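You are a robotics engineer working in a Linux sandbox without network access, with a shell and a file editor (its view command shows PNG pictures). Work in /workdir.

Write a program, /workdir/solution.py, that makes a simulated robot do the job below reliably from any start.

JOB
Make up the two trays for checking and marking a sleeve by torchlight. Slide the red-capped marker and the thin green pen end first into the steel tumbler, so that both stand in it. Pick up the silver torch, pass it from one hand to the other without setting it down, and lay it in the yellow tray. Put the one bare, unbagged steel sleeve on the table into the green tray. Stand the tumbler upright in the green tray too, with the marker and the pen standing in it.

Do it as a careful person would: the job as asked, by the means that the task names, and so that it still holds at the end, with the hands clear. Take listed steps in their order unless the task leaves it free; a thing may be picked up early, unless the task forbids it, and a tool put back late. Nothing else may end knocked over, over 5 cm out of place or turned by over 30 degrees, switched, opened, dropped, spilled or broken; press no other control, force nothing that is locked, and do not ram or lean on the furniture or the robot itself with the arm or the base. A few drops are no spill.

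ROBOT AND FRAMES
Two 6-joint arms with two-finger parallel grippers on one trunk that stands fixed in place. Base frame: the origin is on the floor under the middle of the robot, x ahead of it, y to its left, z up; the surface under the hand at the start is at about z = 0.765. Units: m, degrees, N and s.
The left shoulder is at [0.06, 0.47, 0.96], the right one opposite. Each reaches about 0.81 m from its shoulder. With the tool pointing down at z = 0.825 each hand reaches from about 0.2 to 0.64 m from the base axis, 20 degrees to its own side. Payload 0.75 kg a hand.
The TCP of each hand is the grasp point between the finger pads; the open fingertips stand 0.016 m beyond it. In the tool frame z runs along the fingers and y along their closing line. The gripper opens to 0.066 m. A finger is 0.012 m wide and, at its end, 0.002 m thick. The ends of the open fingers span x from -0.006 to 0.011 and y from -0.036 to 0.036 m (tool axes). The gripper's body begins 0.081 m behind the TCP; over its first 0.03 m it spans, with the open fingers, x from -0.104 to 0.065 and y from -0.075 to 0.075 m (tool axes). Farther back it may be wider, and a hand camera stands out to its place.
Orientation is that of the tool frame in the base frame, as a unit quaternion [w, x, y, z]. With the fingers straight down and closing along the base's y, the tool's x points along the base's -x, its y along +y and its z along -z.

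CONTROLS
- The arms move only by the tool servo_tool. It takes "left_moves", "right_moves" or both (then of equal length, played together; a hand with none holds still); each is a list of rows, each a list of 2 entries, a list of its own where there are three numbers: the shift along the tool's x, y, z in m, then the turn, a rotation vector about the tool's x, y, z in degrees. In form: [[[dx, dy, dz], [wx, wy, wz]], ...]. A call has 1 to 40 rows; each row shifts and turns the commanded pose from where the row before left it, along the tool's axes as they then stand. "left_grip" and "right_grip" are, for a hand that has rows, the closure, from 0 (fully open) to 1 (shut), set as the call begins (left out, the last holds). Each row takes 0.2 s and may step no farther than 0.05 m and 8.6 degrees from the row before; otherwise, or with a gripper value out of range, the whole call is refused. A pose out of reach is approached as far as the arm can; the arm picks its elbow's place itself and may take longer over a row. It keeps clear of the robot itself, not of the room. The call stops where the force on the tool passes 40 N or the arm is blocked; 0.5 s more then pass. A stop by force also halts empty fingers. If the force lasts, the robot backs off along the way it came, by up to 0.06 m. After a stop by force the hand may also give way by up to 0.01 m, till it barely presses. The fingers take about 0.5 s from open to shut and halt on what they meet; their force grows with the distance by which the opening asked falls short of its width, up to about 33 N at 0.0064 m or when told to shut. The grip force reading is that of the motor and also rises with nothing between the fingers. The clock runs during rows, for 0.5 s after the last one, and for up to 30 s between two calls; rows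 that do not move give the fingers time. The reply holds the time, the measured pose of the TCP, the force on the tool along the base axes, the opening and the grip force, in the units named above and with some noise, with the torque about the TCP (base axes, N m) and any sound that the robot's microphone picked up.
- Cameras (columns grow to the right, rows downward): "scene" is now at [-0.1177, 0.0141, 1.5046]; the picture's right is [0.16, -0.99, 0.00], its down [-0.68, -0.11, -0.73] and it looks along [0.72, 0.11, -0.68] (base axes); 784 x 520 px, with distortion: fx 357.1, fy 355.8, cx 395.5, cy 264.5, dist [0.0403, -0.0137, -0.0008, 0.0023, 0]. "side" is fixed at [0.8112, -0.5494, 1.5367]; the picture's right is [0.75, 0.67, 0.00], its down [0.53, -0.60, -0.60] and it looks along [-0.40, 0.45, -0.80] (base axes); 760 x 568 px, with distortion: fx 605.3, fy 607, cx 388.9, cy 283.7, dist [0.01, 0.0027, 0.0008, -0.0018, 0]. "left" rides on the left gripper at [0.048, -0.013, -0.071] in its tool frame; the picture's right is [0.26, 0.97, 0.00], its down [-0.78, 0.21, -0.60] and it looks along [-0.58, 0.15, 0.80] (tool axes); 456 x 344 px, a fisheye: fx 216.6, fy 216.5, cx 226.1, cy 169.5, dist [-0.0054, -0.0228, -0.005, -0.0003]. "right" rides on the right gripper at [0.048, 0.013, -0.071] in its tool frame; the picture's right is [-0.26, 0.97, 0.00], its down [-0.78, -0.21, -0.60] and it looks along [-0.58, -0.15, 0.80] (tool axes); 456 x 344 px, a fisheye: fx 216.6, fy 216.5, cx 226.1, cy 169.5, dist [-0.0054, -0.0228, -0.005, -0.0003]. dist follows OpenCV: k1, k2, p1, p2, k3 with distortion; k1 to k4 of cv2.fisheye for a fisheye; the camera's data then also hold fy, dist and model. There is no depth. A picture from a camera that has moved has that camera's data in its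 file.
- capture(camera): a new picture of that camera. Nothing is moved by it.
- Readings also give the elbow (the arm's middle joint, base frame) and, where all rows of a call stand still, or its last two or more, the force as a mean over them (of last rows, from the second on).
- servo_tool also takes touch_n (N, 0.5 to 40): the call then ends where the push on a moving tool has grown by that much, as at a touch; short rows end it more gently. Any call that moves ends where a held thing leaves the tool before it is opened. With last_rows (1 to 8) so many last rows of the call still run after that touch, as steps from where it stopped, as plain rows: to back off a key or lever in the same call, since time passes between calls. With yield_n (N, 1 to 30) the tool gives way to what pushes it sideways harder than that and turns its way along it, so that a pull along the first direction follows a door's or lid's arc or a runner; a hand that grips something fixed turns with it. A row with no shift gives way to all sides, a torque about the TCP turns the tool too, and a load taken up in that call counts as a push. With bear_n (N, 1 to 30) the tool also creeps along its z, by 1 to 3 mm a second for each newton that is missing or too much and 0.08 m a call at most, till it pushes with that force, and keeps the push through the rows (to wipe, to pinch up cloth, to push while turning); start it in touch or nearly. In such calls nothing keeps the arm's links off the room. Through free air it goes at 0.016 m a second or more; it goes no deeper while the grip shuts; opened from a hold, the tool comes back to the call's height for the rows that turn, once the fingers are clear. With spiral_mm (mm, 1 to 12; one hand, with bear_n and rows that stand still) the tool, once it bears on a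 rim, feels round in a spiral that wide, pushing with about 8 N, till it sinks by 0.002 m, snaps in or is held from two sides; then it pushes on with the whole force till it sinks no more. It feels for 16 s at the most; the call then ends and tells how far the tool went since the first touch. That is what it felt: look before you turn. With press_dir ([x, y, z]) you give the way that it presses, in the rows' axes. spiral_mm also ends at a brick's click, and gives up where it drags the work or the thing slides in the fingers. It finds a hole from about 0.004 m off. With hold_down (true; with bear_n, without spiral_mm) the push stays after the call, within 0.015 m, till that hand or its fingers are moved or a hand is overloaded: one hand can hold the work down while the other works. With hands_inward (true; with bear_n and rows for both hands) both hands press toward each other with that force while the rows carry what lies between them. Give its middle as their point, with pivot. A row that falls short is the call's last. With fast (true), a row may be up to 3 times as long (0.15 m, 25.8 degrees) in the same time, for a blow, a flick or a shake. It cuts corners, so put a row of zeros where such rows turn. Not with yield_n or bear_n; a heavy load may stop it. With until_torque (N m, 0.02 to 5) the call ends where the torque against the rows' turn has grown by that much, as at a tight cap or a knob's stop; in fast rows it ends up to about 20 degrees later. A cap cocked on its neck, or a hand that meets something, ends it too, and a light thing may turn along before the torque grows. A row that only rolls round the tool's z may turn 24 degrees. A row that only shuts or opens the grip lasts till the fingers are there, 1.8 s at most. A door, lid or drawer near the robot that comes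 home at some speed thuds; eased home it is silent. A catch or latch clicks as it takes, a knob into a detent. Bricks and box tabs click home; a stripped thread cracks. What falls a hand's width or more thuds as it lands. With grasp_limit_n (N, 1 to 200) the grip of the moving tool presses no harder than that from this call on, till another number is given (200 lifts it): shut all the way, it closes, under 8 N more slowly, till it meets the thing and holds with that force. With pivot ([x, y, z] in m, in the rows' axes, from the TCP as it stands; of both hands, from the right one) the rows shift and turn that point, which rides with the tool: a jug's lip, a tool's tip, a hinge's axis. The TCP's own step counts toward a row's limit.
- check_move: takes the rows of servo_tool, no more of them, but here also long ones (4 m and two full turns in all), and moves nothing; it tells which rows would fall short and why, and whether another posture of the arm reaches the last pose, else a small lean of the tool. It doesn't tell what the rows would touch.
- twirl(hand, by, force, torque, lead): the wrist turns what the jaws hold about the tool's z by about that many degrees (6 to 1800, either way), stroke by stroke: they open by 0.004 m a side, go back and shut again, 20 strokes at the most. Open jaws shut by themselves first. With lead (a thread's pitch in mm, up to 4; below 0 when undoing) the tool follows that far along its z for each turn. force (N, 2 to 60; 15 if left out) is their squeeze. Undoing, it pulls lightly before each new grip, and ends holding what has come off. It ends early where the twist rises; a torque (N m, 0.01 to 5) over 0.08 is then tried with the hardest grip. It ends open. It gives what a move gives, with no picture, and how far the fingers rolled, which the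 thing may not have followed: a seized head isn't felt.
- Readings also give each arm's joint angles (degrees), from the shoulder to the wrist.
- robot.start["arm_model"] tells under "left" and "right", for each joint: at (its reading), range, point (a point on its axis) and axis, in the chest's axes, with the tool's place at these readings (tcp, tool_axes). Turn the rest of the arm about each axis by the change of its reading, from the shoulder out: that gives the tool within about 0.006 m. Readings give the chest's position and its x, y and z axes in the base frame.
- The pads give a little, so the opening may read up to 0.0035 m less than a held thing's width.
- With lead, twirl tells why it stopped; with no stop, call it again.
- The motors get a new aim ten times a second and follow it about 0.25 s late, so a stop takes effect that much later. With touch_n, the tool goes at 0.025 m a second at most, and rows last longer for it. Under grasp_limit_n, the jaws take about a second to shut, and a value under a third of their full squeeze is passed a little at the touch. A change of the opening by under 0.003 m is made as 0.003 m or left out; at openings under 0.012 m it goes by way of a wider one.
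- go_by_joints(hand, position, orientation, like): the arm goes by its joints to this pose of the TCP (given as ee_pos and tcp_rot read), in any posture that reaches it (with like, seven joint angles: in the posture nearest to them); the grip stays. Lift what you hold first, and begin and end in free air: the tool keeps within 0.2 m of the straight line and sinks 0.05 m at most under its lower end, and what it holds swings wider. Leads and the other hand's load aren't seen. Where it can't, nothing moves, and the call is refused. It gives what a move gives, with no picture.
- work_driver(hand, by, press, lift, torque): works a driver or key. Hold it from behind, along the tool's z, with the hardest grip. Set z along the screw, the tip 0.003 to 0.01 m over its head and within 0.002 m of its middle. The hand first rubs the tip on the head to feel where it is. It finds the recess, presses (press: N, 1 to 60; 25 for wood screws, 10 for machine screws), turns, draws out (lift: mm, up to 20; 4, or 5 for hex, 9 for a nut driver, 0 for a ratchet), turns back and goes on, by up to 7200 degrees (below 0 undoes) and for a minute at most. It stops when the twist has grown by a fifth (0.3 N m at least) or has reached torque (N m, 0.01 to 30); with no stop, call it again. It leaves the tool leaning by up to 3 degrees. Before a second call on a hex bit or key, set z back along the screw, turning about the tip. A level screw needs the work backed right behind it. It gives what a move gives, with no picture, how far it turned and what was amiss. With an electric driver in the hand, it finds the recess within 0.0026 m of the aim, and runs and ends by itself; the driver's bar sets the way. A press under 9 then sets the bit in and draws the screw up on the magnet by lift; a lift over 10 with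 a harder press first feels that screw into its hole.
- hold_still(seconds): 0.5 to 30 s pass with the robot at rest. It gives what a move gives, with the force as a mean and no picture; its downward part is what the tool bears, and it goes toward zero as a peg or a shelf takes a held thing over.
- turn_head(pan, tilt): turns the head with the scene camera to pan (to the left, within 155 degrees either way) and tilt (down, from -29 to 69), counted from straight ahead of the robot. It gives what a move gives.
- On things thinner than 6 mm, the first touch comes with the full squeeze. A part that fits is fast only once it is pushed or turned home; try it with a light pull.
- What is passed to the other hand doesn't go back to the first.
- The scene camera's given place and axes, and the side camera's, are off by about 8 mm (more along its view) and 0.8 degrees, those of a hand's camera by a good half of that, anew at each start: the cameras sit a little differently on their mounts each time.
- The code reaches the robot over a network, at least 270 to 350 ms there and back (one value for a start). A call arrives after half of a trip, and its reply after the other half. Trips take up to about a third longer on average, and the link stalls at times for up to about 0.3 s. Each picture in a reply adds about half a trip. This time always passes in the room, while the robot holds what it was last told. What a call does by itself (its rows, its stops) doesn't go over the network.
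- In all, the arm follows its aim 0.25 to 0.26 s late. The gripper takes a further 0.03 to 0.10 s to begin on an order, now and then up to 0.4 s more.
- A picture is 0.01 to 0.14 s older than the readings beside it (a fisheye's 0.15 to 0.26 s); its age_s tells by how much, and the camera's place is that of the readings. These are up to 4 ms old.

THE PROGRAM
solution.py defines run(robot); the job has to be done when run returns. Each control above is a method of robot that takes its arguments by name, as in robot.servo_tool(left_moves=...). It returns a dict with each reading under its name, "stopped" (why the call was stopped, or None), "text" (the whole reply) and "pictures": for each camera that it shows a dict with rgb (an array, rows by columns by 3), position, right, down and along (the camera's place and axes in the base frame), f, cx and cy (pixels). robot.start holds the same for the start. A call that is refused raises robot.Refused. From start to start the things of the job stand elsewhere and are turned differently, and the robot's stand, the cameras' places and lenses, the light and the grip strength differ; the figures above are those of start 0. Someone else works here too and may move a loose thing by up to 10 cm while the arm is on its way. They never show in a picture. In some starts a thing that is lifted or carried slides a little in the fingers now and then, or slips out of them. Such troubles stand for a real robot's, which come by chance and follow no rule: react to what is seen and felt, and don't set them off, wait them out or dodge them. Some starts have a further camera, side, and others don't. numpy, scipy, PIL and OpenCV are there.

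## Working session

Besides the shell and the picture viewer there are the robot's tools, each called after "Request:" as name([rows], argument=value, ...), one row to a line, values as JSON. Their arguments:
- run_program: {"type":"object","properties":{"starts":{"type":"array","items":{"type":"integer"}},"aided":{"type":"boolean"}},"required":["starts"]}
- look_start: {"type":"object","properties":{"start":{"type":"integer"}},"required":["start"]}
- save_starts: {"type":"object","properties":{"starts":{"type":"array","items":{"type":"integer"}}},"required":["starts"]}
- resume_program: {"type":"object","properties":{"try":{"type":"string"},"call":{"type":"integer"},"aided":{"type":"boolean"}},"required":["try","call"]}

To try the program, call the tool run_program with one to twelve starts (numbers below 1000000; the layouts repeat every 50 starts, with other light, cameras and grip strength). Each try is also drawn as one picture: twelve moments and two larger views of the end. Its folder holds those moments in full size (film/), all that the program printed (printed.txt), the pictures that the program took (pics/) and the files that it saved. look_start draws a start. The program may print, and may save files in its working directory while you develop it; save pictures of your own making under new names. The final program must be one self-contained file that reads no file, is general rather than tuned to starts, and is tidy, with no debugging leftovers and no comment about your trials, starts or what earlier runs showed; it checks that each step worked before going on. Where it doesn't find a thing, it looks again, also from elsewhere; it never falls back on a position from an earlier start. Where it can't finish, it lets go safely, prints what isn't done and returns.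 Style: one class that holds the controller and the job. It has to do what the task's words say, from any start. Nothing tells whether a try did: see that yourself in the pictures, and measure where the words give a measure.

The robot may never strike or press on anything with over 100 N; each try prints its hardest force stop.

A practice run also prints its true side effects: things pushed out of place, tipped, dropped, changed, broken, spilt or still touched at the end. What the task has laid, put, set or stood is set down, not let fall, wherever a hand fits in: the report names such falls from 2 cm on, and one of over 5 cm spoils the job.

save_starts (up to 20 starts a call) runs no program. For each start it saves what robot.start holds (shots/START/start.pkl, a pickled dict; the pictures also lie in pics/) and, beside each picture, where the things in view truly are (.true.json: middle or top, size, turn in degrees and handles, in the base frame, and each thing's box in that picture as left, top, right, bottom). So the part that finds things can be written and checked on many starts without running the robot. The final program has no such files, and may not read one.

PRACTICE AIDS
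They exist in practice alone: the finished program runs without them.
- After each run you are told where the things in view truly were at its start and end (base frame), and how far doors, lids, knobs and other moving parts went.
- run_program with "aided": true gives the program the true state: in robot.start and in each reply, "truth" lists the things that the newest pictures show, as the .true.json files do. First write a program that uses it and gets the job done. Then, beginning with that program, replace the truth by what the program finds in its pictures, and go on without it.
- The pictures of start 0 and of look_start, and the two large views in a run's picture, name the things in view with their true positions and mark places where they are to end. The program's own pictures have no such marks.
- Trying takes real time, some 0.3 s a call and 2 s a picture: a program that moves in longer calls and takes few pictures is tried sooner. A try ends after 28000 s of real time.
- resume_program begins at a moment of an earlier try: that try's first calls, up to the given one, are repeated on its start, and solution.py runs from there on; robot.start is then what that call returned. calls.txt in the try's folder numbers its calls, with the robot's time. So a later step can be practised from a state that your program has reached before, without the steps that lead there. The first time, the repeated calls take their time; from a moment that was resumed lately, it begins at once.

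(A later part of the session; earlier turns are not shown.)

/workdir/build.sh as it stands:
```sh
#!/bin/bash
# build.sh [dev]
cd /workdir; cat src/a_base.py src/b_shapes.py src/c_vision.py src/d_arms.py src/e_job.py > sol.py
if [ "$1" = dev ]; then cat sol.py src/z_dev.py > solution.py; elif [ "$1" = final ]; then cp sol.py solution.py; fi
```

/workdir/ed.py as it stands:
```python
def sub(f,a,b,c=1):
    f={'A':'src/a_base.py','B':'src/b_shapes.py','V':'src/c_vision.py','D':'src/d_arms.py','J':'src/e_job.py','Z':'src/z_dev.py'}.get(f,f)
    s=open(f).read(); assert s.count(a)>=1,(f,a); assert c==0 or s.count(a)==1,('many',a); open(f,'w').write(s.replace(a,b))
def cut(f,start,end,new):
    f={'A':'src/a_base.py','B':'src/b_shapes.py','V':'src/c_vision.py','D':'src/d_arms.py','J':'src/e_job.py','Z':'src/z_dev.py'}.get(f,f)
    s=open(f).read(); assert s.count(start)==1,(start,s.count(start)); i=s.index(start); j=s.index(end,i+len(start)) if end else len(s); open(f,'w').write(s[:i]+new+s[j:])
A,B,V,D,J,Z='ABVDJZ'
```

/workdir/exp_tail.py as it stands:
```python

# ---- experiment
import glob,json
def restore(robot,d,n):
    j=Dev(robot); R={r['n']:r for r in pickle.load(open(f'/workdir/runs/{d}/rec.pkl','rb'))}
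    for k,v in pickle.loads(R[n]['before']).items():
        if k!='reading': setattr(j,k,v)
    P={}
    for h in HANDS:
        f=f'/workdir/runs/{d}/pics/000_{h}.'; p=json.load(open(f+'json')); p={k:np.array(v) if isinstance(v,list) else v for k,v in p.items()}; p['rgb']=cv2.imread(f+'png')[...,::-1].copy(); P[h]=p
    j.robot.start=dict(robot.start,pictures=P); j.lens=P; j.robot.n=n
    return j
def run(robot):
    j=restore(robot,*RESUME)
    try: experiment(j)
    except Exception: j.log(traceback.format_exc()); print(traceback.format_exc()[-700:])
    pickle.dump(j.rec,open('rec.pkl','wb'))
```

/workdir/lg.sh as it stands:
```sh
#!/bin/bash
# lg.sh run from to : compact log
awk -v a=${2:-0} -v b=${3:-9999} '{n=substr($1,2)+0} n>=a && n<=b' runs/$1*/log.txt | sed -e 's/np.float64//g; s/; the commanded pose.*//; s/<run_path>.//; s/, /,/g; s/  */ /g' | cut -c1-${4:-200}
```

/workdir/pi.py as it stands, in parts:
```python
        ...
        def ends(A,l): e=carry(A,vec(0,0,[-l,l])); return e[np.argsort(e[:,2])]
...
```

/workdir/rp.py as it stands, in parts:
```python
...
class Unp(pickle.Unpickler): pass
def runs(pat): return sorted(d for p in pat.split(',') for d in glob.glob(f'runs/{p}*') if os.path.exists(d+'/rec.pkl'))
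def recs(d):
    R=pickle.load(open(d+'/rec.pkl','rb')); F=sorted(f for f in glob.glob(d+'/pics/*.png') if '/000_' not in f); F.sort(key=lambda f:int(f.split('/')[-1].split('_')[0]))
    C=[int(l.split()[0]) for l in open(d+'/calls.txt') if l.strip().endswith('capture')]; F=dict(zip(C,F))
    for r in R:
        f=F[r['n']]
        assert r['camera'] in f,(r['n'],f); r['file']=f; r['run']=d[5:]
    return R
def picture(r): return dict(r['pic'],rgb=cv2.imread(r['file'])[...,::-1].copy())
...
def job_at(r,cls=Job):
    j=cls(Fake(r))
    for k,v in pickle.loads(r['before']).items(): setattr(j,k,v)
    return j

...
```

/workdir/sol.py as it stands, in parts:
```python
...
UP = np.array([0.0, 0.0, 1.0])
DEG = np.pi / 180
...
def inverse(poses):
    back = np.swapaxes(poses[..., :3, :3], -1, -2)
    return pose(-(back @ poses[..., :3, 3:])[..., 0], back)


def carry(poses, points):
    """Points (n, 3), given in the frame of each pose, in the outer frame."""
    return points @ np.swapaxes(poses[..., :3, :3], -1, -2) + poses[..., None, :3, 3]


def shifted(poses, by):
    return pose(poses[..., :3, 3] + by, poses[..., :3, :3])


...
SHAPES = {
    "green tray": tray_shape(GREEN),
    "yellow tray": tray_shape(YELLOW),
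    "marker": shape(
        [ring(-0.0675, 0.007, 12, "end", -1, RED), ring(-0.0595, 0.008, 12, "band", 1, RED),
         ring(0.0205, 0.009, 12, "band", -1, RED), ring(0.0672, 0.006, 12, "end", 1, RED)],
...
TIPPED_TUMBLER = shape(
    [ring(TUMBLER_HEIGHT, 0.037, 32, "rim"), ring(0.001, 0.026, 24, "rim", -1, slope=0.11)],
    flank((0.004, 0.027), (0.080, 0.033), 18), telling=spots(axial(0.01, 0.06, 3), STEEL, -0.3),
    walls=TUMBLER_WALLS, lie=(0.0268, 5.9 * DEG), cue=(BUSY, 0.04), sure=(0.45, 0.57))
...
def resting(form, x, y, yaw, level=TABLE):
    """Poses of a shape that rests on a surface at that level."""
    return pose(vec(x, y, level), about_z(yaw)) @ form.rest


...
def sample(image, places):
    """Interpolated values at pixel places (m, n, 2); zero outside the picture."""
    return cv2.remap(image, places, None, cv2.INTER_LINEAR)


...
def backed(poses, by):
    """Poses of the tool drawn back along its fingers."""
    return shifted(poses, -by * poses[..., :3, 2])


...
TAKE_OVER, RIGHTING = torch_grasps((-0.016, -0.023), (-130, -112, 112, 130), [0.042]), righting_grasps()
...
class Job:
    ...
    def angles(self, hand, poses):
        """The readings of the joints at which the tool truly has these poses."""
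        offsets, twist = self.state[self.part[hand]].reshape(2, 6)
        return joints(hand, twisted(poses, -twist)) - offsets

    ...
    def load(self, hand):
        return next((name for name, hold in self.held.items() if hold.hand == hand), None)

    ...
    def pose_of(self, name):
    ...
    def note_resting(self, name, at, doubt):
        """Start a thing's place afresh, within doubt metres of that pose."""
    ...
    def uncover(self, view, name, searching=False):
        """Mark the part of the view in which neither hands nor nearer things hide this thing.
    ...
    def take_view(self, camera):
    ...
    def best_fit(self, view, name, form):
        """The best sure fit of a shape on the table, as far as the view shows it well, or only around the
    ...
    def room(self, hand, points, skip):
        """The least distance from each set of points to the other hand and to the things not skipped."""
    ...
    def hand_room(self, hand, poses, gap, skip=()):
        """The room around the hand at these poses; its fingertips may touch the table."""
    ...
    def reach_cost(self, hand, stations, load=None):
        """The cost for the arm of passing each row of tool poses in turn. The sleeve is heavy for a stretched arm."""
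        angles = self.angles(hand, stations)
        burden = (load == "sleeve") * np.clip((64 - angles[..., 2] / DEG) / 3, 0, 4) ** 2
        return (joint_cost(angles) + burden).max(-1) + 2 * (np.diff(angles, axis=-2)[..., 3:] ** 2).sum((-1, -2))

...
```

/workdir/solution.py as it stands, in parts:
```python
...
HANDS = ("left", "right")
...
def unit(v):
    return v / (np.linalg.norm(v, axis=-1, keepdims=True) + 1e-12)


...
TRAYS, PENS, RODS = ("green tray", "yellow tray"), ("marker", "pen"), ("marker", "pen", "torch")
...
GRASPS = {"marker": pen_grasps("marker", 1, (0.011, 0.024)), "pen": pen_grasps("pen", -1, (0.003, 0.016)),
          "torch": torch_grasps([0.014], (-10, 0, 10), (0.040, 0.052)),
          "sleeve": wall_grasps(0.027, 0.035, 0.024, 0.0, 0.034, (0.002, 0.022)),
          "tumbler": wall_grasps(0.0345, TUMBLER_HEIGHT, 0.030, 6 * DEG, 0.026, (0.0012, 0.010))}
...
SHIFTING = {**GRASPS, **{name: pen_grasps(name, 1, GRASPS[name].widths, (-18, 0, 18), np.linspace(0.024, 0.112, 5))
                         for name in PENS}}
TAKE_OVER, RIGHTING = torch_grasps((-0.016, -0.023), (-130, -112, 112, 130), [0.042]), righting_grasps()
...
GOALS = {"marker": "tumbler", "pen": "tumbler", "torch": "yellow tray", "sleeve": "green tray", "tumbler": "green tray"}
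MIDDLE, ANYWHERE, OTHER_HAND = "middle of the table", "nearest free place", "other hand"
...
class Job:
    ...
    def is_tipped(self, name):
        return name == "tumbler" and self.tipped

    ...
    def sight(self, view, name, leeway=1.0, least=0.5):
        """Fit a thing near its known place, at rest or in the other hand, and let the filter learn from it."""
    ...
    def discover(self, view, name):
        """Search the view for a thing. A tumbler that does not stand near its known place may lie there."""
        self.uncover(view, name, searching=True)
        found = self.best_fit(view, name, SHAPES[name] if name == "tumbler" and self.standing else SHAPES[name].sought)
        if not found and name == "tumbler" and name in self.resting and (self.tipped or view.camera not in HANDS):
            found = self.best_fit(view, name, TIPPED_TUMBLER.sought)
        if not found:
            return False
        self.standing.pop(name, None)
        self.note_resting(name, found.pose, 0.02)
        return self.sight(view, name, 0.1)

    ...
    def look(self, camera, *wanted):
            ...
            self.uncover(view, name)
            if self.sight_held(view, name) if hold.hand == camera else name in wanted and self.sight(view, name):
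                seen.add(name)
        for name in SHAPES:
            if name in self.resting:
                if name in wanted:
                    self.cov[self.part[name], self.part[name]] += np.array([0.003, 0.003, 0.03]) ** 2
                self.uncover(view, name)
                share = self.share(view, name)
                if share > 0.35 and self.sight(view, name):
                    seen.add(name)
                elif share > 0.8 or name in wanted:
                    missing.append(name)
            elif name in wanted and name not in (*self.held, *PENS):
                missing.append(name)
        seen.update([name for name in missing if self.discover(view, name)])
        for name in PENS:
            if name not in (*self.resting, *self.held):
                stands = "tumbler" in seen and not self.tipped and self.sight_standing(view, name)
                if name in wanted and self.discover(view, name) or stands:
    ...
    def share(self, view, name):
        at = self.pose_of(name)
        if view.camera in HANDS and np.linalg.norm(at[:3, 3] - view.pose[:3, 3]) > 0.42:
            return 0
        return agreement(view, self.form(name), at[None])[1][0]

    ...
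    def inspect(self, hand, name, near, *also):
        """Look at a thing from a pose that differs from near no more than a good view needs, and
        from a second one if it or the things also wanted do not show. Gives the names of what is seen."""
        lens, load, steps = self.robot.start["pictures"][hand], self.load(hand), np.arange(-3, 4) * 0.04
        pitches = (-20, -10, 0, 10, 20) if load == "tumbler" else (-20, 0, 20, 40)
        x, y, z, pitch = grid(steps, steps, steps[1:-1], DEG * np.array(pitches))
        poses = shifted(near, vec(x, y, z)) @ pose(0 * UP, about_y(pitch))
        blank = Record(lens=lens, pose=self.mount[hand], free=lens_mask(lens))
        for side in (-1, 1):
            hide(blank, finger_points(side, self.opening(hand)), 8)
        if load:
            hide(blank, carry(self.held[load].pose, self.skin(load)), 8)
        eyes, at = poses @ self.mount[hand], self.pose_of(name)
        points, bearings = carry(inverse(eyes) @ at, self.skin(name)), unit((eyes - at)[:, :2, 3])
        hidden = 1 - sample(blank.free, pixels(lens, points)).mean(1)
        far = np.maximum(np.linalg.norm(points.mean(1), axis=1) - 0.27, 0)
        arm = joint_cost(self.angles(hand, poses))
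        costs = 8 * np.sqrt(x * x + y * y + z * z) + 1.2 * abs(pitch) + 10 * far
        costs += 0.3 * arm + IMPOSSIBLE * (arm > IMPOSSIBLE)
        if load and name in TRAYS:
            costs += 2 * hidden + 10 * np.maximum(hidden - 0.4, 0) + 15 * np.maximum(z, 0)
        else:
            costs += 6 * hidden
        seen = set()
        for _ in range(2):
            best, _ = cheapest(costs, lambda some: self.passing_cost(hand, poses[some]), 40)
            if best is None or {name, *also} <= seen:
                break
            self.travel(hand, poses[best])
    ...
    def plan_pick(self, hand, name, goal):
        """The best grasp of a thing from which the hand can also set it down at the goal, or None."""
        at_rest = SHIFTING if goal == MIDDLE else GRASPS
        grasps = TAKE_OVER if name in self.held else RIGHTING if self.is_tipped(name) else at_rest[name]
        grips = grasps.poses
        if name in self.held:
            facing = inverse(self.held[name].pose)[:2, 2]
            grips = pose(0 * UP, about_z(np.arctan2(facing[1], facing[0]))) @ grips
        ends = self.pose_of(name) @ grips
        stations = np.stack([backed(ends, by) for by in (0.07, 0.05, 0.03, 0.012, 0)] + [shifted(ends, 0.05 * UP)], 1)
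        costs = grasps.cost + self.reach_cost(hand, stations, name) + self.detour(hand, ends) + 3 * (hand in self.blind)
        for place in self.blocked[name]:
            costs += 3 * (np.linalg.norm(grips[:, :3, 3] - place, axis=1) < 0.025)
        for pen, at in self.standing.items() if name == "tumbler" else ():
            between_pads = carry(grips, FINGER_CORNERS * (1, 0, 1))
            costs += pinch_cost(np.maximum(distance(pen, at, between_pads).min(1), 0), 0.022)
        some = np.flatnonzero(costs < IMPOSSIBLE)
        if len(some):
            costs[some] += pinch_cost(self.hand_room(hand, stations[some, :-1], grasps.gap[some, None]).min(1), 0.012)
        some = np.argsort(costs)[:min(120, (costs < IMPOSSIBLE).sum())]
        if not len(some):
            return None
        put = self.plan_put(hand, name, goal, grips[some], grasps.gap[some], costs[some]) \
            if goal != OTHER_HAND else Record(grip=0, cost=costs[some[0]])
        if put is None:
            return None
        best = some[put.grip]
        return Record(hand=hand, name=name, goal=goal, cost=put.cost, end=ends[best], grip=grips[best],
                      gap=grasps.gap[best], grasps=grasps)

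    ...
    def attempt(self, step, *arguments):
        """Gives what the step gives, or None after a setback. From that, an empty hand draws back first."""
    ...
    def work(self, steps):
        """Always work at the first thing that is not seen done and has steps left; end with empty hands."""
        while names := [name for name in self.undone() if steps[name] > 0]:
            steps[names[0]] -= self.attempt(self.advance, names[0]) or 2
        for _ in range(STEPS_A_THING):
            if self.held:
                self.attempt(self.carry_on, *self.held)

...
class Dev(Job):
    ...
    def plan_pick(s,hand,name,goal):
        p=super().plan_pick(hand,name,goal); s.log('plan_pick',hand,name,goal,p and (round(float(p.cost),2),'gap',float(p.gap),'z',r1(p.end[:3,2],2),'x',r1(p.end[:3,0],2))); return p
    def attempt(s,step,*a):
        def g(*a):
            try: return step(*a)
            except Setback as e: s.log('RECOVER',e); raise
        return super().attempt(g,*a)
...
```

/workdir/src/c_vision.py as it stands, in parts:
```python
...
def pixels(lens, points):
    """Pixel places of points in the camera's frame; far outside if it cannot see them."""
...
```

View /workdir/v/a.png

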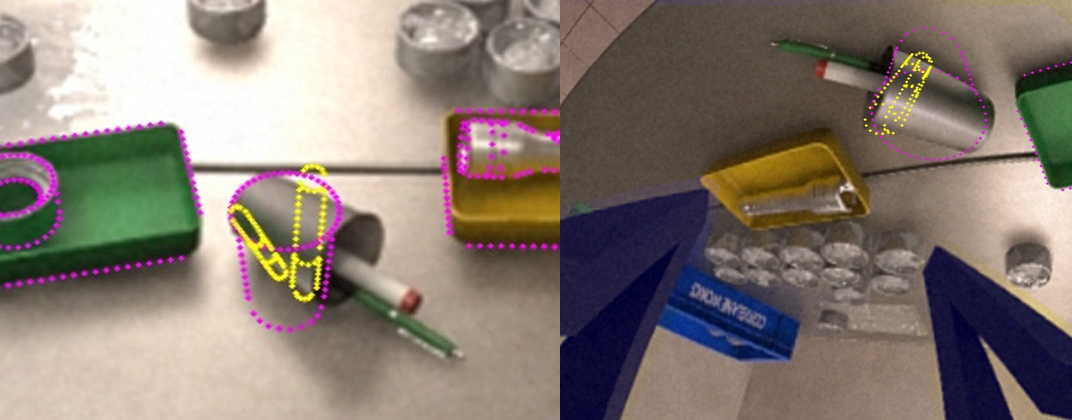

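```bash
cd /workdir; ./lg.sh 036_start219 269 410 150 | grep "plan_pick\|TIPPED\|pressed\|grip [a-z]* 0 \|=====" | cut -c1-150 | head -40; cat > t1.py <<'EOF'
from rp import *
import sys,random
out=[]
D=runs('03,02'); random.seed(1)
jobs=[]
for d in D:
    if os.path.getsize(d+'/rec.pkl')<1000 or not os.path.exists(d+'/calls.txt'): continue
    try: R=recs(d)
    except Exception as e: continue
    S=[r for r in R if r['camera']=='scene' and 'tumbler' in r['truth'] and 'tumbler' in pickle.loads(r['before'])['resting']]
    T=[r for r in S if r['truth']['tumbler']['tilt']>60]; U=[r for r in S if r['truth']['tumbler']['tilt']<5]
    jobs+=T[:3]+(random.sample(U,1) if U and d>'runs/026' else [])
for r in jobs[int(sys.argv[1])::2]:
    try:
        j=job_at(r); j.note_resting('tumbler',resting(SHAPES['tumbler'],*r['truth']['tumbler']['centre'][:2],0),.02); j.missed['tumbler']=[]
        v=j.take_view('scene'); j.uncover(v,'tumbler',searching=True)
        sc=[]
        for form in (SHAPES['tumbler'],SHAPES['tumbler'].sought,TIPPED_TUMBLER.sought):
            k=form.sure; form.sure=0; f=j.best_fit(v,'tumbler',form); form.sure=k; sc.append(round(float(f.score),2) if f else 0)
        print(r['run'],r['n'],r['truth']['tumbler']['tilt'],len(j.standing),*sc,flush=True)
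    except Exception as e: print('#',r['run'],repr(e)[:60])
EOF
(timeout 560 python t1.py 0 > e1.txt & timeout 560 python t1.py 1 > e2.txt; wait); cat e1.txt e2.txt | grep -v '^#' | awk '$3>60' ; echo; cat e1.txt e2.txt | grep -v '^#' | awk '$3<5{n++; if($7>0.45||$5<0.5)print} END{print n}'
```

```text
[313] ===== marker 1283 140 698.3
[360] ===== pen 1460 170 801.5
[365] plan_pick left pen tumbler None
[365] plan_pick right pen tumbler None
[365] plan_pick left pen middle of the table None
[365] plan_pick right pen middle of the table (3.73,'gap',0.036,'z',[0.2,0.24,-0.95],'x',[-0.6,-0.74,-0.31])
[365] plan_pick right pen middle of the table (3.73,'gap',0.036,'z',[0.2,0.24,-0.95],'x',[-0.6,-0.74,-0.31])
[367] plan_pick right pen middle of the table (2.93,'gap',0.036,'z',[0.19,0.25,-0.95],'x',[-0.57,-0.76,-0.31])
[369] plan_pick right pen middle of the table (2.8,'gap',0.036,'z',[0.18,0.25,-0.95],'x',[-0.56,-0.77,-0.31])
[372] pressed right [0.476,-0.089,0.782] err [4.8,1.8,-0.2] [0.5,-0.4,0.0] q [40.0,44.0,78.0,8.0,40.0,-14.0] F [-14.1,-11.4,6.9] w 0.036 0.0
[373] grip right 0 -> 0.0087 33.1 F [-11.2,-10.4,5.6]
[380] pressed right [0.359,-0.035,0.781] err [3.9,5.3,6.7] [1.1,-0.6,0.4] q [54.0,38.0,89.0,4.0,37.0,-4.0] F [-10.4,-13.3,2.2] w 0.0087 32.7
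023_start85 130 84 2 0.29 0.16 0.71
026_start121 215 84 2 0.28 0.21 0.68
028_start133 411 64 1 0.26 0.12 0.42
036_start219 213 84 2 0.38 0.2 0.74
026_start121 232 84 0 0.29 0.24 0.7
028_start133 288 64 2 0.3 0.16 0.45
028_start133 427 64 1 0.3 0.16 0.5
036_start219 194 84 2 0.37 0.17 0.74
036_start219 337 84 1 0.4 0.25 0.75

026_start121 313 0 2 0.79 0.64 0.53
026_start123 58 0 2 0.55 0.42 0.5
026_start125 128 0 2 0.61 0.52 0.63
026_start127 126 0 2 0.55 0.41 0.48
026_start129 97 0 2 0.66 0.51 0.59
026_start79 29 0 1 0.58 0.44 0.54
028_start132 5 0 0 0.74 0.62 0.69
028_start133 213 0 2 0.6 0.52 0.62
028_start135 139 0 2 0.64 0.54 0.56
028_start137 122 0 2 0.5 0.35 0.51
028_start139 91 0 2 0.62 0.54 0.62
028_start151 31 0 1 0.69 0.52 0.61
029_start131 5 0 0 0.63 0.59 0.59
029_start139 5 0 0 0.69 0.61 0.64
029_start153 126 0 2 0.57 0.44 0.59
029_start155 186 0 2 0.6 0.49 0.58
029_start157 54 0 2 0.56 0.49 0.55
029_start159 5 0 0 0.72 0.62 0.66
030_start133 52 0 1 0.62 0.53 0.68
030_start161 117 0 2 0.59 0.48 0.52
030_start163 54 0 1 0.63 0.49 0.54
030_start165 30 0 1 0.61 0.46 0.56
030_start167 109 0 2 0.53 0.39 0.47
030_start169 60 0 2 0.65 0.51 0.59
031_start155 5 0 0 0.64 0.52 0.55
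031_start173 143 0 2 0.57 0.45 0.5
031_start175 31 0 1 0.64 0.54 0.64
031_start177 176 0 2 0.52 0.4 0.49
031_start179 30 0 1 0.69 0.56 0.55
033_start181 98 0 2 0.59 0.52 0.56
033_start185 107 0 2 0.67 0.54 0.53
033_start187 155 0 2 0.55 0.45 0.47
033_start189 55 0 2 0.65 0.56 0.71
033_start201 147 0 2 0.67 0.51 0.63
034_start186 168 0 1 0.6 0.45 0.54
034_start206 128 0 2 0.69 0.55 0.49
034_start208 159 0 2 0.69 0.56 0.51
034_start210 98 0 2 0.59 0.43 0.59
034_start212 31 0 1 0.56 0.47 0.57
036_start214 103 0 2 0.54 0.39 0.62
036_start218 93 0 2 0.58 0.43 0.55
036_start219 32 0 1 0.62 0.47 0.62
036_start221 156 0 2 0.58 0.48 0.59
036_start223 30 0 1 0.56 0.44 0.46
026_start120 57 0 2 0.59 0.45 0.57
026_start122 31 0 1 0.56 0.43 0.66
026_start124 29 0 1 0.67 0.54 0.65
026_start126 124 0 2 0.57 0.44 0.53
026_start128 175 0 2 0.51 0.42 0.59
026_start130 56 0 2 0.61 0.48 0.54
028_start131 113 0 2 0.61 0.56 0.53
028_start134 103 0 2 0.62 0.49 0.53
028_start136 5 0 0 0.72 0.58 0.63
028_start138 75 0 2 0.68 0.54 0.71
028_start152 96 0 2 0.62 0.54 0.59
029_start133 5 0 0 0.65 0.55 0.64
029_start150 151 0 2 0.61 0.52 0.57
029_start154 5 0 0 0.7 0.56 0.61
029_start156 150 0 2 0.47 0.4 0.39
029_start158 101 0 2 0.61 0.47 0.59
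029_start160 106 0 2 0.64 0.48 0.59
030_start155 137 0 2 0.55 0.44 0.59
030_start162 121 0 2 0.63 0.52 0.56
030_start164 95 0 2 0.58 0.44 0.54
030_start168 121 0 2 0.57 0.41 0.54
031_start161 103 0 2 0.64 0.53 0.54
031_start172 136 0 2 0.54 0.44 0.53
031_start174 29 0 1 0.66 0.58 0.61
031_start176 150 0 2 0.29 0.18 0.34
031_start178 58 0 2 0.55 0.48 0.53
033_start184 135 0 2 0.65 0.49 0.58
033_start186 201 0 2 0.66 0.5 0.57
033_start188 53 0 2 0.66 0.56 0.7
033_start200 56 0 2 0.66 0.58 0.65
033_start202 211 0 2 0.49 0.47 0
034_start203 66 0 2 0.55 0.41 0.58
034_start205 5 0 0 0.7 0.59 0.57
034_start207 46 0 1 0.62 0.53 0.6
034_start209 119 0 2 0.59 0.45 0.6
034_start213 149 0 2 0.49 0.33 0.54
036_start220 124 0 2 0.59 0.45 0.62
036_start222 124 0 2 0.59 0.49 0.55
036_start224 44 0 1 0.68 0.59 0.65
96
```

```bash
cd /workdir; cat > p.py <<'EOF'
from ed import *
sub(J,'''        """Search the view for a thing. A tumbler that does not stand near its known place may lie there."""
''','''        """Search the view for a thing. A tumbler that has been moved or has fallen may lie on its side;
        as a standing one looks much like a lying one, that has to fit far better."""
''')
sub(J,'''        if not found and name == "tumbler" and name in self.resting and (self.tipped or view.camera not in HANDS):
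            found = self.best_fit(view, name, TIPPED_TUMBLER.sought)
''','''        if name == "tumbler" and name in self.resting | self.fallen and (self.tipped or view.camera not in HANDS):
            lying = self.best_fit(view, name, TIPPED_TUMBLER.sought)
            found = lying if not found or lying and lying.score > found.score + 0.27 else found
''')
sub(J,'''                share = self.share(view, name)
                if share > 0.35 and self.sight(view, name):
''','''                share = self.share(view, name)
                may_lie = name == "tumbler" and name in self.fallen and camera not in HANDS
                if share > 0.35 and not may_lie and self.sight(view, name):
''')
EOF
python p.py; awk 'length>120' src/[a-e]*.py; cat > exp1.py <<'EOF'

RESUME=('036_start219',194)
def experiment(j):
    j.reading=j.robot.hold_still(seconds=0.5)
    j.work({**dict.fromkeys(GOALS, 20),'tumbler':18})
    j.attempt(j.check_all)
    j.work({**dict.fromkeys(GOALS, 10),'tumbler':6})
    print(j.checked, j.fallen)
EOF
./build.sh dev; cat exp_tail.py exp1.py >> solution.py
```

```text
(no output)
```

Request:
resume_program(try="036_start219", call=193, aided=true)

```text
start 219: the program ran to its end; ended at 703 s after 73 calls; force stops 0; side effects: tumbler tipped; tumbler was dropped, not set down; steel tumbler was let fall 6 cm into its place; picture: runs/037_start219/film.png
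truly, at the start (base frame, m): marker pen middle [0.456, -0.135, 0.774], turned 97.0 degrees; tumbler top [0.544, -0.031, 0.769], turned 110.0 degrees; pen middle [0.403, -0.233, 0.77], turned -81.0 degrees; torch middle [0.438, 0.229, 0.787], turned 64.0 degrees; yellow sample tray top [0.62, -0.2, 0.767], turned 90.0 degrees; bare steel sleeve middle [0.41, 0.034, 0.782], turned 163.0 degrees; green bore-ok tray top [0.588, 0.174, 0.767], turned 103.0 degrees; steel tumbler middle [0.544, -0.031, 0.814], turned 110.0 degrees
truly, at the end (base frame, m): marker pen middle [0.533, -0.03, 0.78], turned 51.0 degrees; tumbler top [0.579, 0.03, 0.793], turned 138.0 degrees; pen middle [0.496, -0.058, 0.774], turned 54.0 degrees; torch middle [0.648, -0.21, 0.787], turned 93.0 degrees; yellow sample tray top [0.62, -0.206, 0.767], turned 89.0 degrees; bare steel sleeve middle [0.589, 0.216, 0.786], turned -162.0 degrees; green bore-ok tray top [0.588, 0.174, 0.767], turned 103.0 degrees; steel tumbler middle [0.548, -0.002, 0.798], turned 138.0 degrees; green bore-ok tray middle [0.588, 0.174, 0.782], turned 103.0 degrees; yellow sample tray middle [0.62, -0.206, 0.782], turned 89.0 degrees; bagged steel sleeve middle [0.765, 0.26, 0.785], turned 130.0 degrees; milky bag middle [0.769, 0.268, 0.766]; milky bag middle [0.766, 0.278, 0.767]; green water bottle middle [0.55, -0.72, 0.891], turned 90.0 degrees; bagged steel sleeve middle [0.84, 0.066, 0.783], turned 47.0 degrees; bagged steel sleeve middle [0.79, -0.115, 0.783], turned -70.0 degrees
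Setback: neither hand can take the tumbler.
Setback: neither hand can take the tumbler.
Setback: neither hand can take the tumbler.
Setback: neither hand can take the tumbler.
Setback: neither hand can take the tumbler.
Setback: neither hand can take the tumbler.
Setback: neither hand can take the tumbler.
Setback: neither hand can take the tumbler.
Setback: neither hand can take the tumbler.
Setback: neither hand can take the tumbler.
Setback: neither hand can take the tumbler.
Setback: neither hand can take the tumbler.
Setback: neither hand can take the tumbler.
Setback: neither hand can take the tumbler.
Setback: neither hand can take the tumbler.
Setback: neither hand can take the tumbler.
Setback: neither hand can take the tumbler.
Setback: neither hand can take the tumbler.
{'sleeve', 'torch'} {'tumbler'}
```

```bash
cd /workdir; grep "tumbler" runs/037_start219/log.txt | head -8 | cut -c1-170; cat > t.py <<'EOF'
from rp import *
R=pickle.load(open('runs/037_start219/rec.pkl','rb'))
r=R[3]; j=job_at(r); print(r['n'],j.tipped,j.resting,j.pose_of('tumbler').round(2))
for hand in HANDS:
    g=RIGHTING; ends=j.pose_of('tumbler')@g.poses
    st=np.stack([backed(ends,by) for by in (0.07,0.05,0.03,0.012,0)]+[shifted(ends,0.05*UP)],1)
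    c=j.reach_cost(hand,st,'tumbler'); room=j.hand_room(hand,st[:,:-1],g.gap[:,None]).min(1)
    for i in np.argsort(c)[:6]: print(hand,c[i].round(1),room[i].round(3),ends[i,:3,2].round(2),(j.angles(hand,ends[i])/DEG).round(0))
EOF
python t.py
```

```text
[195] ===== tumbler 1 1 441.4
[196] LOOK scene ('tumbler', 'green tray') d [-10.7, -2.5, 7.5] e [0.1, -1.0, 0.2]
[196]      tumbler ok [(0.37, 1.0, 0.9), (0.75, 1.0, 0.6), (0.74, 1.0, 2.8), (0.75, 1.0, 0.2)]  est-true [11.0, 2.8, -1.2] tilt 84 TIPPED
[196] plan_pick left tumbler middle of the table None
[196] plan_pick right tumbler middle of the table None
[198] LOOK left ('tumbler', 'tumbler') d [1.2, -6.4, 2.8] e [-3.8, -1.2, -0.3]
[198]      tumbler ok [(0.81, 1.0, 1.7)]  est-true [11.0, 2.9, -1.2] tilt 84 TIPPED
[200] LOOK scene ('tumbler', 'green tray') d [-10.5, -2.3, 7.2] e [0.0, -1.0, 0.2]
202 True {'torch', 'sleeve', 'yellow tray', 'green tray', 'tumbler'} [[-0.07  0.72 -0.7   0.59]
 [-0.07 -0.7  -0.71  0.04]
 [-0.99  0.    0.1   0.79]
 [ 0.    0.    0.    1.  ]]
left 41.9 0.004 [ 0.27 -0.39 -0.88] [-40.  67.  34.  -8.  56.  96.]
left 42.0 0.003 [ 0.27 -0.39 -0.88] [-39.  67.  34.  -8.  56. -83.]
left 49.7 0.004 [ 0.49 -0.13 -0.86] [ -46.   69.   31.   21.   59. -106.]
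left 82.0 0.004 [ 0.49 -0.13 -0.86] [-47.  69.  29.  21.  60.  73.]
left 90.3 0.004 [ 0.58  0.02 -0.81] [ -49.   76.   18.   31.   68. -112.]
left 91.8 0.004 [-0.07 -0.07 -0.99] [-40.  76.  12.  -4.  96.  93.]
right 41.7 0.0 [ 0.53  0.27 -0.81] [ 46.  67.  36. -15.  45.   6.]
right 41.8 0.001 [ 0.39  0.4  -0.83] [43. 67. 35.  3. 45. -1.]
right 47.5 0.001 [ 0.66  0.16 -0.74] [ 50.  68.  35. -33.  47.  13.]
right 48.8 0.001 [ 0.26  0.53 -0.81] [39. 68. 32. 21. 48. -7.]
right 49.5 0.004 [ 0.66  0.16 -0.74] [  50.   66.   39.  -34.   44. -166.]
right 81.1 0.004 [ 0.53  0.27 -0.81] [  46.   65.   40.  -16.   43. -173.]
```

```bash
cd /workdir; cat > p.py <<'EOF'
from ed import *
sub(J,'''        """The best grasp of a thing from which the hand can also set it down at the goal, or None."""
        at_rest = SHIFTING if goal == MIDDLE else GRASPS
        grasps = TAKE_OVER if name in self.held else RIGHTING if self.is_tipped(name) else at_rest[name]
        grips = grasps.poses
''','''        """The best grasp of a thing from which the hand can also set it down at the goal, or None.
        A tipped tumbler is taken by its wall only if its narrow part is out of reach."""
        usual = TAKE_OVER if name in self.held else (SHIFTING if goal == MIDDLE else GRASPS)[name]
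        righting = self.is_tipped(name) and self.plan_grasp(hand, name, goal, RIGHTING)
        return righting or self.plan_grasp(hand, name, goal, usual)

    def plan_grasp(self, hand, name, goal, grasps):
        grips = grasps.poses
''')
EOF
python p.py; awk 'length>120' src/[a-e]*.py; ./build.sh dev; cat exp_tail.py exp1.py >> solution.py; cat >> t.py <<'EOF'
for hand in HANDS:
    p=j.plan_pick(hand,'tumbler',sol.MIDDLE); print(p and (p.cost,p.end.round(2)))
EOF
python t.py | tail -9
```

```text
right 81.1 0.004 [ 0.53  0.27 -0.81] [  46.   65.   40.  -16.   43. -173.]
(np.float64(16.796554386503054), array([[ 0.12,  0.33,  0.94,  0.54],
       [ 0.99, -0.03, -0.11, -0.04],
       [-0.  ,  0.94, -0.33,  0.83],
       [ 0.  ,  0.  ,  0.  ,  1.  ]]))
(np.float64(3.204833971305139), array([[-0.83,  0.14,  0.54,  0.54],
       [ 0.56,  0.15,  0.82, -0.02],
       [ 0.04,  0.98, -0.2 ,  0.83],
       [ 0.  ,  0.  ,  0.  ,  1.  ]]))
```

Request:
resume_program(try="036_start219", call=193, aided=true)

```text
start 219: the program ran to its end; ended at 646 s after 84 calls; force stops 0; side effects: none; picture: runs/038_start219/film.png
truly, at the start (base frame, m): marker pen middle [0.456, -0.135, 0.774], turned 97.0 degrees; tumbler top [0.544, -0.031, 0.769], turned 110.0 degrees; pen middle [0.403, -0.233, 0.77], turned -81.0 degrees; torch middle [0.438, 0.229, 0.787], turned 64.0 degrees; yellow sample tray top [0.62, -0.2, 0.767], turned 90.0 degrees; bare steel sleeve middle [0.41, 0.034, 0.782], turned 163.0 degrees; green bore-ok tray top [0.588, 0.174, 0.767], turned 103.0 degrees; steel tumbler middle [0.544, -0.031, 0.814], turned 110.0 degrees
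truly, at the end (base frame, m): marker pen middle [0.613, 0.129, 0.838], turned 135.0 degrees; tumbler top [0.6, 0.132, 0.773], turned 47.0 degrees; pen middle [0.582, 0.123, 0.842], turned 20.0 degrees; torch middle [0.648, -0.21, 0.787], turned 93.0 degrees; yellow sample tray top [0.62, -0.206, 0.767], turned 89.0 degrees; bare steel sleeve middle [0.589, 0.216, 0.786], turned -162.0 degrees; green bore-ok tray top [0.588, 0.174, 0.767], turned 103.0 degrees; steel tumbler middle [0.6, 0.132, 0.818], turned 47.0 degrees; green bore-ok tray middle [0.588, 0.174, 0.782], turned 103.0 degrees; bagged steel sleeve middle [0.765, 0.26, 0.785], turned 130.0 degrees; milky bag middle [0.766, 0.278, 0.767]; milky bag middle [0.769, 0.268, 0.766]; green water bottle middle [0.55, -0.72, 0.891], turned 90.0 degrees; light blue rag middle [0.724, 0.512, 0.774], its own corners [[0.775, 0.489, 0.768], [0.795, 0.603, 0.768], [0.642, 0.592, 0.768], [0.632, 0.433, 0.769]], 79% lying open
{'tumbler', 'marker', 'pen', 'sleeve', 'torch'} set()
```

```bash
cd /workdir; grep -n "=====" runs/036_start225/log.txt | cut -c1-80; ./lg.sh 036_start225 150 240 150 | grep "LOOK\|\] pen" | paste - - | cut -c1-45,70-200 | head -24
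```

```text
9:[4] ===== marker 37 15 10.2
70:[28] ===== pen 161 20 77.8
128:[52] ===== torch 251 26 136.9
217:[94] ===== sleeve 411 33 231.8
284:[119] ===== tumbler 512 39 279.8
471:[185] ===== pen 718 60 416.9
[150] LOOK left ('green tray','tumbler') d [8,1.3]	[150] pen ok [] 5.13 est-true [3.6,-1.7,-0.8] tilt 103
[156] LOOK left () d [6.6,4.4,3.1] e [-1.5,-05.26 est-true [2.2,-1.2,-0.5] tilt 103
[161] LOOK scene ('tumbler','green tray') d [0.2,0.2]	[161] pen MISS [] 1.0 est-true [-0.1,1.0,0.8] tilt 102
[162] LOOK scene ('green tray','yellow tray')0.6,0.2,0.2]	[162] pen MISS [(-0.01,1.0,0.5)] 0.93 est-true [-0.5,0.7,0.8] tilt 102
[164] LOOK left ('tumbler','pen') d [3.1,1.1,64] pen MISS [(0.01,0.07,0.0),(0.01,0.08,0.0)] 0.63 est-true [1.2,0.3,0.8] tilt 102
[166] LOOK left ('tumbler','pen') d [3.4,2.0,166] pen MISS [] 0.74 est-true [2.7,0.1,0.8] tilt 102
[168] LOOK scene ('pen',) d [-17.4,-3.8,4.6] en MISS [(-0.03,1.0,1.0)] 0.93 est-true [1.7,0.6,0.8] tilt 102
[170] LOOK scene ('pen',) d [-18.0,-2.9,4.6] en MISS [(0.17,0.34,0.0),(0.12,0.83,0.8),(0.0,0.7,0.7)] 1.04 est-true [0.1,3.4,1.1] tilt 102
[172] LOOK scene ('pen',) d [-17.2,-5.5,4.6] pen MISS [] 0.62 est-true [0.8,0.5,0.8] tilt 102
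[174] LOOK left ('pen',) d [1.5,-0.8,1.1] e [MISS [] est-true [0.8,0.5,0.8] tilt 102
[176] LOOK left ('pen',) d [2.1,0.0,1.2] e [-ISS [] 1.66 est-true [-0.4,-2.5,1.4] tilt 102
[178] LOOK left ('pen',) d [2.1,0.3,2.2] e [-ISS [] est-true [-0.6,-2.5,1.4] tilt 102
[181] LOOK right ('pen',) d [-0.6,-0.3,-0.7] n MISS [] est-true [-0.6,-2.4,1.4] tilt 102
[183] LOOK right ('pen',) d [-0.8,0.4,0.6] e MISS [] est-true [-0.5,-2.3,1.4] tilt 102
[185] LOOK right ('pen',) d [-0.1,1.0,0.3] e  MISS [(0.11,0.35,0.1),(0.06,0.6,0.8)] est-true [-0.5,-2.3,1.4] tilt 102
[188] LOOK scene ('pen','tumbler') d [-19.2,-]	[188] pen MISS [(0.25,0.64,0.0),(0.16,0.8,0.7)] 0.98 est-true [-2.0,-2.3,1.4] tilt 102
[190] LOOK left ('tumbler','pen') d [3.0,1.2,90] pen MISS [(-0.0,0.07,0.0)] 1.61 est-true [-0.2,-2.4,1.4] tilt 102
[192] LOOK left ('tumbler','pen') d [3.4,2.5,92] pen MISS [] 0.79 est-true [-2.0,-7.5,3.5] tilt 102
[194] LOOK scene ('pen',) d [-19.8,-3.9,2.5] en MISS [(0.18,0.8,0.5)] 1.08 est-true [0.1,-2.3,1.4] tilt 102
[196] LOOK scene ('pen',) d [-19.4,-2.8,2.3] en MISS [(0.2,0.74,0.4),(0.18,0.44,0.5)] 0.99 est-true [-0.4,-2.4,1.4] tilt 102
[198] LOOK scene ('pen',) d [-19.0,-5.0,2.2] pen MISS [] 0.87 est-true [-0.9,-2.2,1.4] tilt 102
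[200] LOOK left ('pen',) d [1.6,-0.5,1.2] e [MISS [] est-true [-0.9,-2.2,1.4] tilt 102
[202] LOOK left ('pen',) d [2.2,-0.3,1.0] e [MISS [] 0.92 est-true [-1.0,-2.1,1.4] tilt 102
[204] LOOK left ('pen',) d [2.3,0.3,1.9] e [-ISS [] est-true [-1.1,-2.1,1.4] tilt 102
```

```bash
cd /workdir; python - <<'EOF'
from rp import *
d='runs/036_start225'
ims=[]
for r in recs(d):
    if r['n'] in (162,164,166,190):
        im=cv2.imread(r['file']); c=pixels(picture(r),carry(inverse(r['pose']),np.array([[.563,.359,.86]])))[0].astype(int); w=30 if r['camera']=='scene' else 70
        im=cv2.copyMakeBorder(im,w,w,w,w,0)[c[1]:c[1]+2*w,c[0]:c[0]+2*w]; ims.append(cv2.resize(im,(300,300),interpolation=cv2.INTER_CUBIC)); print(r['n'],r['pose'][:3,3].round(2))
cv2.imwrite('v/a.png',np.hstack(ims))
EOF
grep -n "STANDS" src/*.py | cut -c1-170; sed -n '/^def stripe_votes/,/^$/p' src/c_vision.py
```

```text
162 [-0.14 -0.    1.5 ]
164 [0.45 0.38 1.02]
166 [0.49 0.3  1.06]
190 [0.45 0.38 1.02]
src/b_shapes.py:166:STANDS = {"marker": 1.6, "pen": 3.3}
src/e_job.py:334:        stands = score.max() > STANDS[name] * (0.6 if name in self.standing else 1)
def stripe_votes(view, name, poses):
    """For each pose of a pen and each of its stripes: the point, the pixel, and the vote of the view,
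    by the length that it sees. A stripe should show its tint more than both its sides do."""
    z, tint, weight = STRIPES[name].T
    radius, tint = SHAPES[name].rest[2, 3], tint.astype(int)
    points = carry(poses, vec(0, 0, z))
    rays = points - view.pose[:3, 3]
    across = np.cross(rays, poses[:, None, :3, 2])
    length = np.linalg.norm(across, axis=-1) / (rays ** 2).sum(-1) * np.linalg.norm(rays.mean((0, 1)))
    light = np.log(view.tone.max(2))
    maps = cv2.GaussianBlur(np.dstack([*view.tints[:RED], -light / 0.3, light / 0.15]), (0, 0),
                            0.3 * radius / pixel_size(view, points.mean((0, 1))))
    rows = [points + side * radius * unit(across) for side in (-2, 0, 2)]
    places = [pixels(view.lens, carry(inverse(view.pose), row)) for row in rows]
    left, middle, right = (sample(maps, at)[:, np.arange(len(z)), tint - 1] for at in places)
    ridge = np.clip(middle - np.maximum(left, right) - 0.3 * (tint == DARK), 0, 1)
    lacking = np.select([tint == BRIGHT, tint == DARK], [0.3, 1 - ridge], np.clip(1 - 2 * middle, 0, 1))
    return points, places[1], length * weight * (ridge - 0.5 * lacking * (weight > 0))
```

View /workdir/v/a.png

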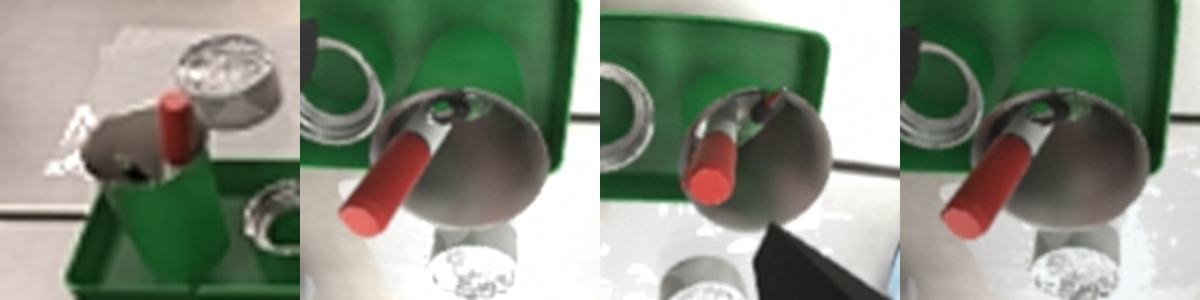

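```bash
cd /workdir; cat > p.py <<'EOF'
from ed import *
sub(J,'''        if load and name in TRAYS:
            costs += 2 * hidden''','''        for pen in map(self.pose_of, {*also} & {*self.standing}):
            costs += 10 * (unit((eyes - pen)[:, :3, 3] - 0.04 * UP) @ pen[:3, 2]) ** 2
        if load and name in TRAYS:
            costs += 2 * hidden''')
sub(J,'''        from a second one if it or the things also wanted do not show. Gives the names of what is seen."""''','''        from a second one if it or the things also wanted do not show; a standing pen is seen best
        from the side. Gives the names of what is seen."""''')
EOF
python p.py; awk 'length>120' src/[a-e]*.py; cat > exp1.py <<'EOF'

RESUME=('036_start225',162)
def experiment(j):
    j.reading=j.robot.hold_still(seconds=0.5)
    j.attempt(j.check_all)
    print(j.checked, j.fallen)
EOF
./build.sh dev; cat exp_tail.py exp1.py >> solution.py
```

```text
(no output)
```

Request:
resume_program(try="036_start225", call=161, aided=true)

```text
start 225: the program ran to its end; ended at 375 s after 4 calls; force stops 0; side effects: none; picture: runs/039_start225/film.png
truly, at the start (base frame, m): marker pen middle [0.465, 0.072, 0.774], turned 96.0 degrees; tumbler top [0.648, 0.148, 0.769], turned -58.0 degrees; pen middle [0.361, -0.001, 0.77], turned 83.0 degrees; torch middle [0.413, 0.298, 0.787], turned 50.0 degrees; yellow sample tray top [0.528, -0.119, 0.767], turned 101.0 degrees; bare steel sleeve middle [0.338, 0.132, 0.782], turned -37.0 degrees; green bore-ok tray top [0.56, 0.32, 0.767], turned 90.0 degrees; steel tumbler middle [0.648, 0.148, 0.814], turned -58.0 degrees; yellow sample tray middle [0.528, -0.119, 0.782], turned 101.0 degrees; green bore-ok tray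 middle [0.56, 0.32, 0.782], turned 90.0 degrees; bagged steel sleeve middle [0.713, -0.089, 0.783], turned -172.0 degrees; bagged steel sleeve middle [0.713, -0.165, 0.783], turned 112.0 degrees; bagged steel sleeve middle [0.715, 0.36, 0.785], turned 130.0 degrees; bagged steel sleeve middle [0.74, -0.015, 0.783], turned -70.0 degrees; bagged steel sleeve middle [0.703, -0.245, 0.783], turned 34.0 degrees; milky bag middle [0.716, 0.378, 0.767]
truly, at the end (base frame, m): marker pen middle [0.559, 0.342, 0.84], turned -97.0 degrees; tumbler top [0.563, 0.359, 0.773], turned -73.0 degrees; pen middle [0.55, 0.36, 0.835], turned -169.0 degrees; torch middle [0.537, -0.126, 0.786], turned 96.0 degrees; yellow sample tray top [0.529, -0.124, 0.767], turned 101.0 degrees; bare steel sleeve middle [0.563, 0.278, 0.786], turned 7.0 degrees; green bore-ok tray top [0.56, 0.32, 0.767], turned 90.0 degrees; steel tumbler middle [0.563, 0.359, 0.818], turned -73.0 degrees; green bore-ok tray middle [0.56, 0.32, 0.782], turned 90.0 degrees; lid middle [0.5, -0.62, 1.013], turned 90.0 degrees; bagged steel sleeve middle [0.715, 0.36, 0.785], turned 130.0 degrees; milky bag middle [0.716, 0.378, 0.767]; green water bottle middle [0.5, -0.62, 0.891], turned 90.0 degrees; milky bag middle [0.719, 0.368, 0.766]; light blue rag middle [0.674, 0.612, 0.774], its own corners [[0.725, 0.589, 0.768], [0.745, 0.703, 0.768], [0.592, 0.692, 0.768], [0.582, 0.533, 0.769]], 79% lying open
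{'marker', 'torch', 'sleeve', 'pen', 'tumbler'} set()
```

```bash
cd /workdir; ./lg.sh 039_start225 0 999 150 | grep "LOOK\|\] pen\|travel" | head
```

```text
[164] LOOK scene ('green tray','yellow tray') d [-17.3,-3.8,4.6] e [-0.6,0.2,0.2]
[164] pen MISS [(-0.04,1.0,1.1)] 0.92 est-true [-0.3,0.8,0.8] tilt 102
[165] travel left [0.411,0.414,0.88] err [-1.9,-1.3,-0.8] [-0.2,0.3,-0.1] q [-9.0,-1.0,132.0,-2.0,30.0,6.0] F [1.3,1.3,7.0] w 0.0661 0.1
[166] LOOK left ('tumbler','pen') d [2.7,3.6,1.0] e [-0.9,0.1,1.8]
[166] pen ok [] 2.91 est-true [-0.1,0.9,0.8] tilt 102
```

```bash
cd /workdir; ./build.sh dev
```

```text
(no output)
```

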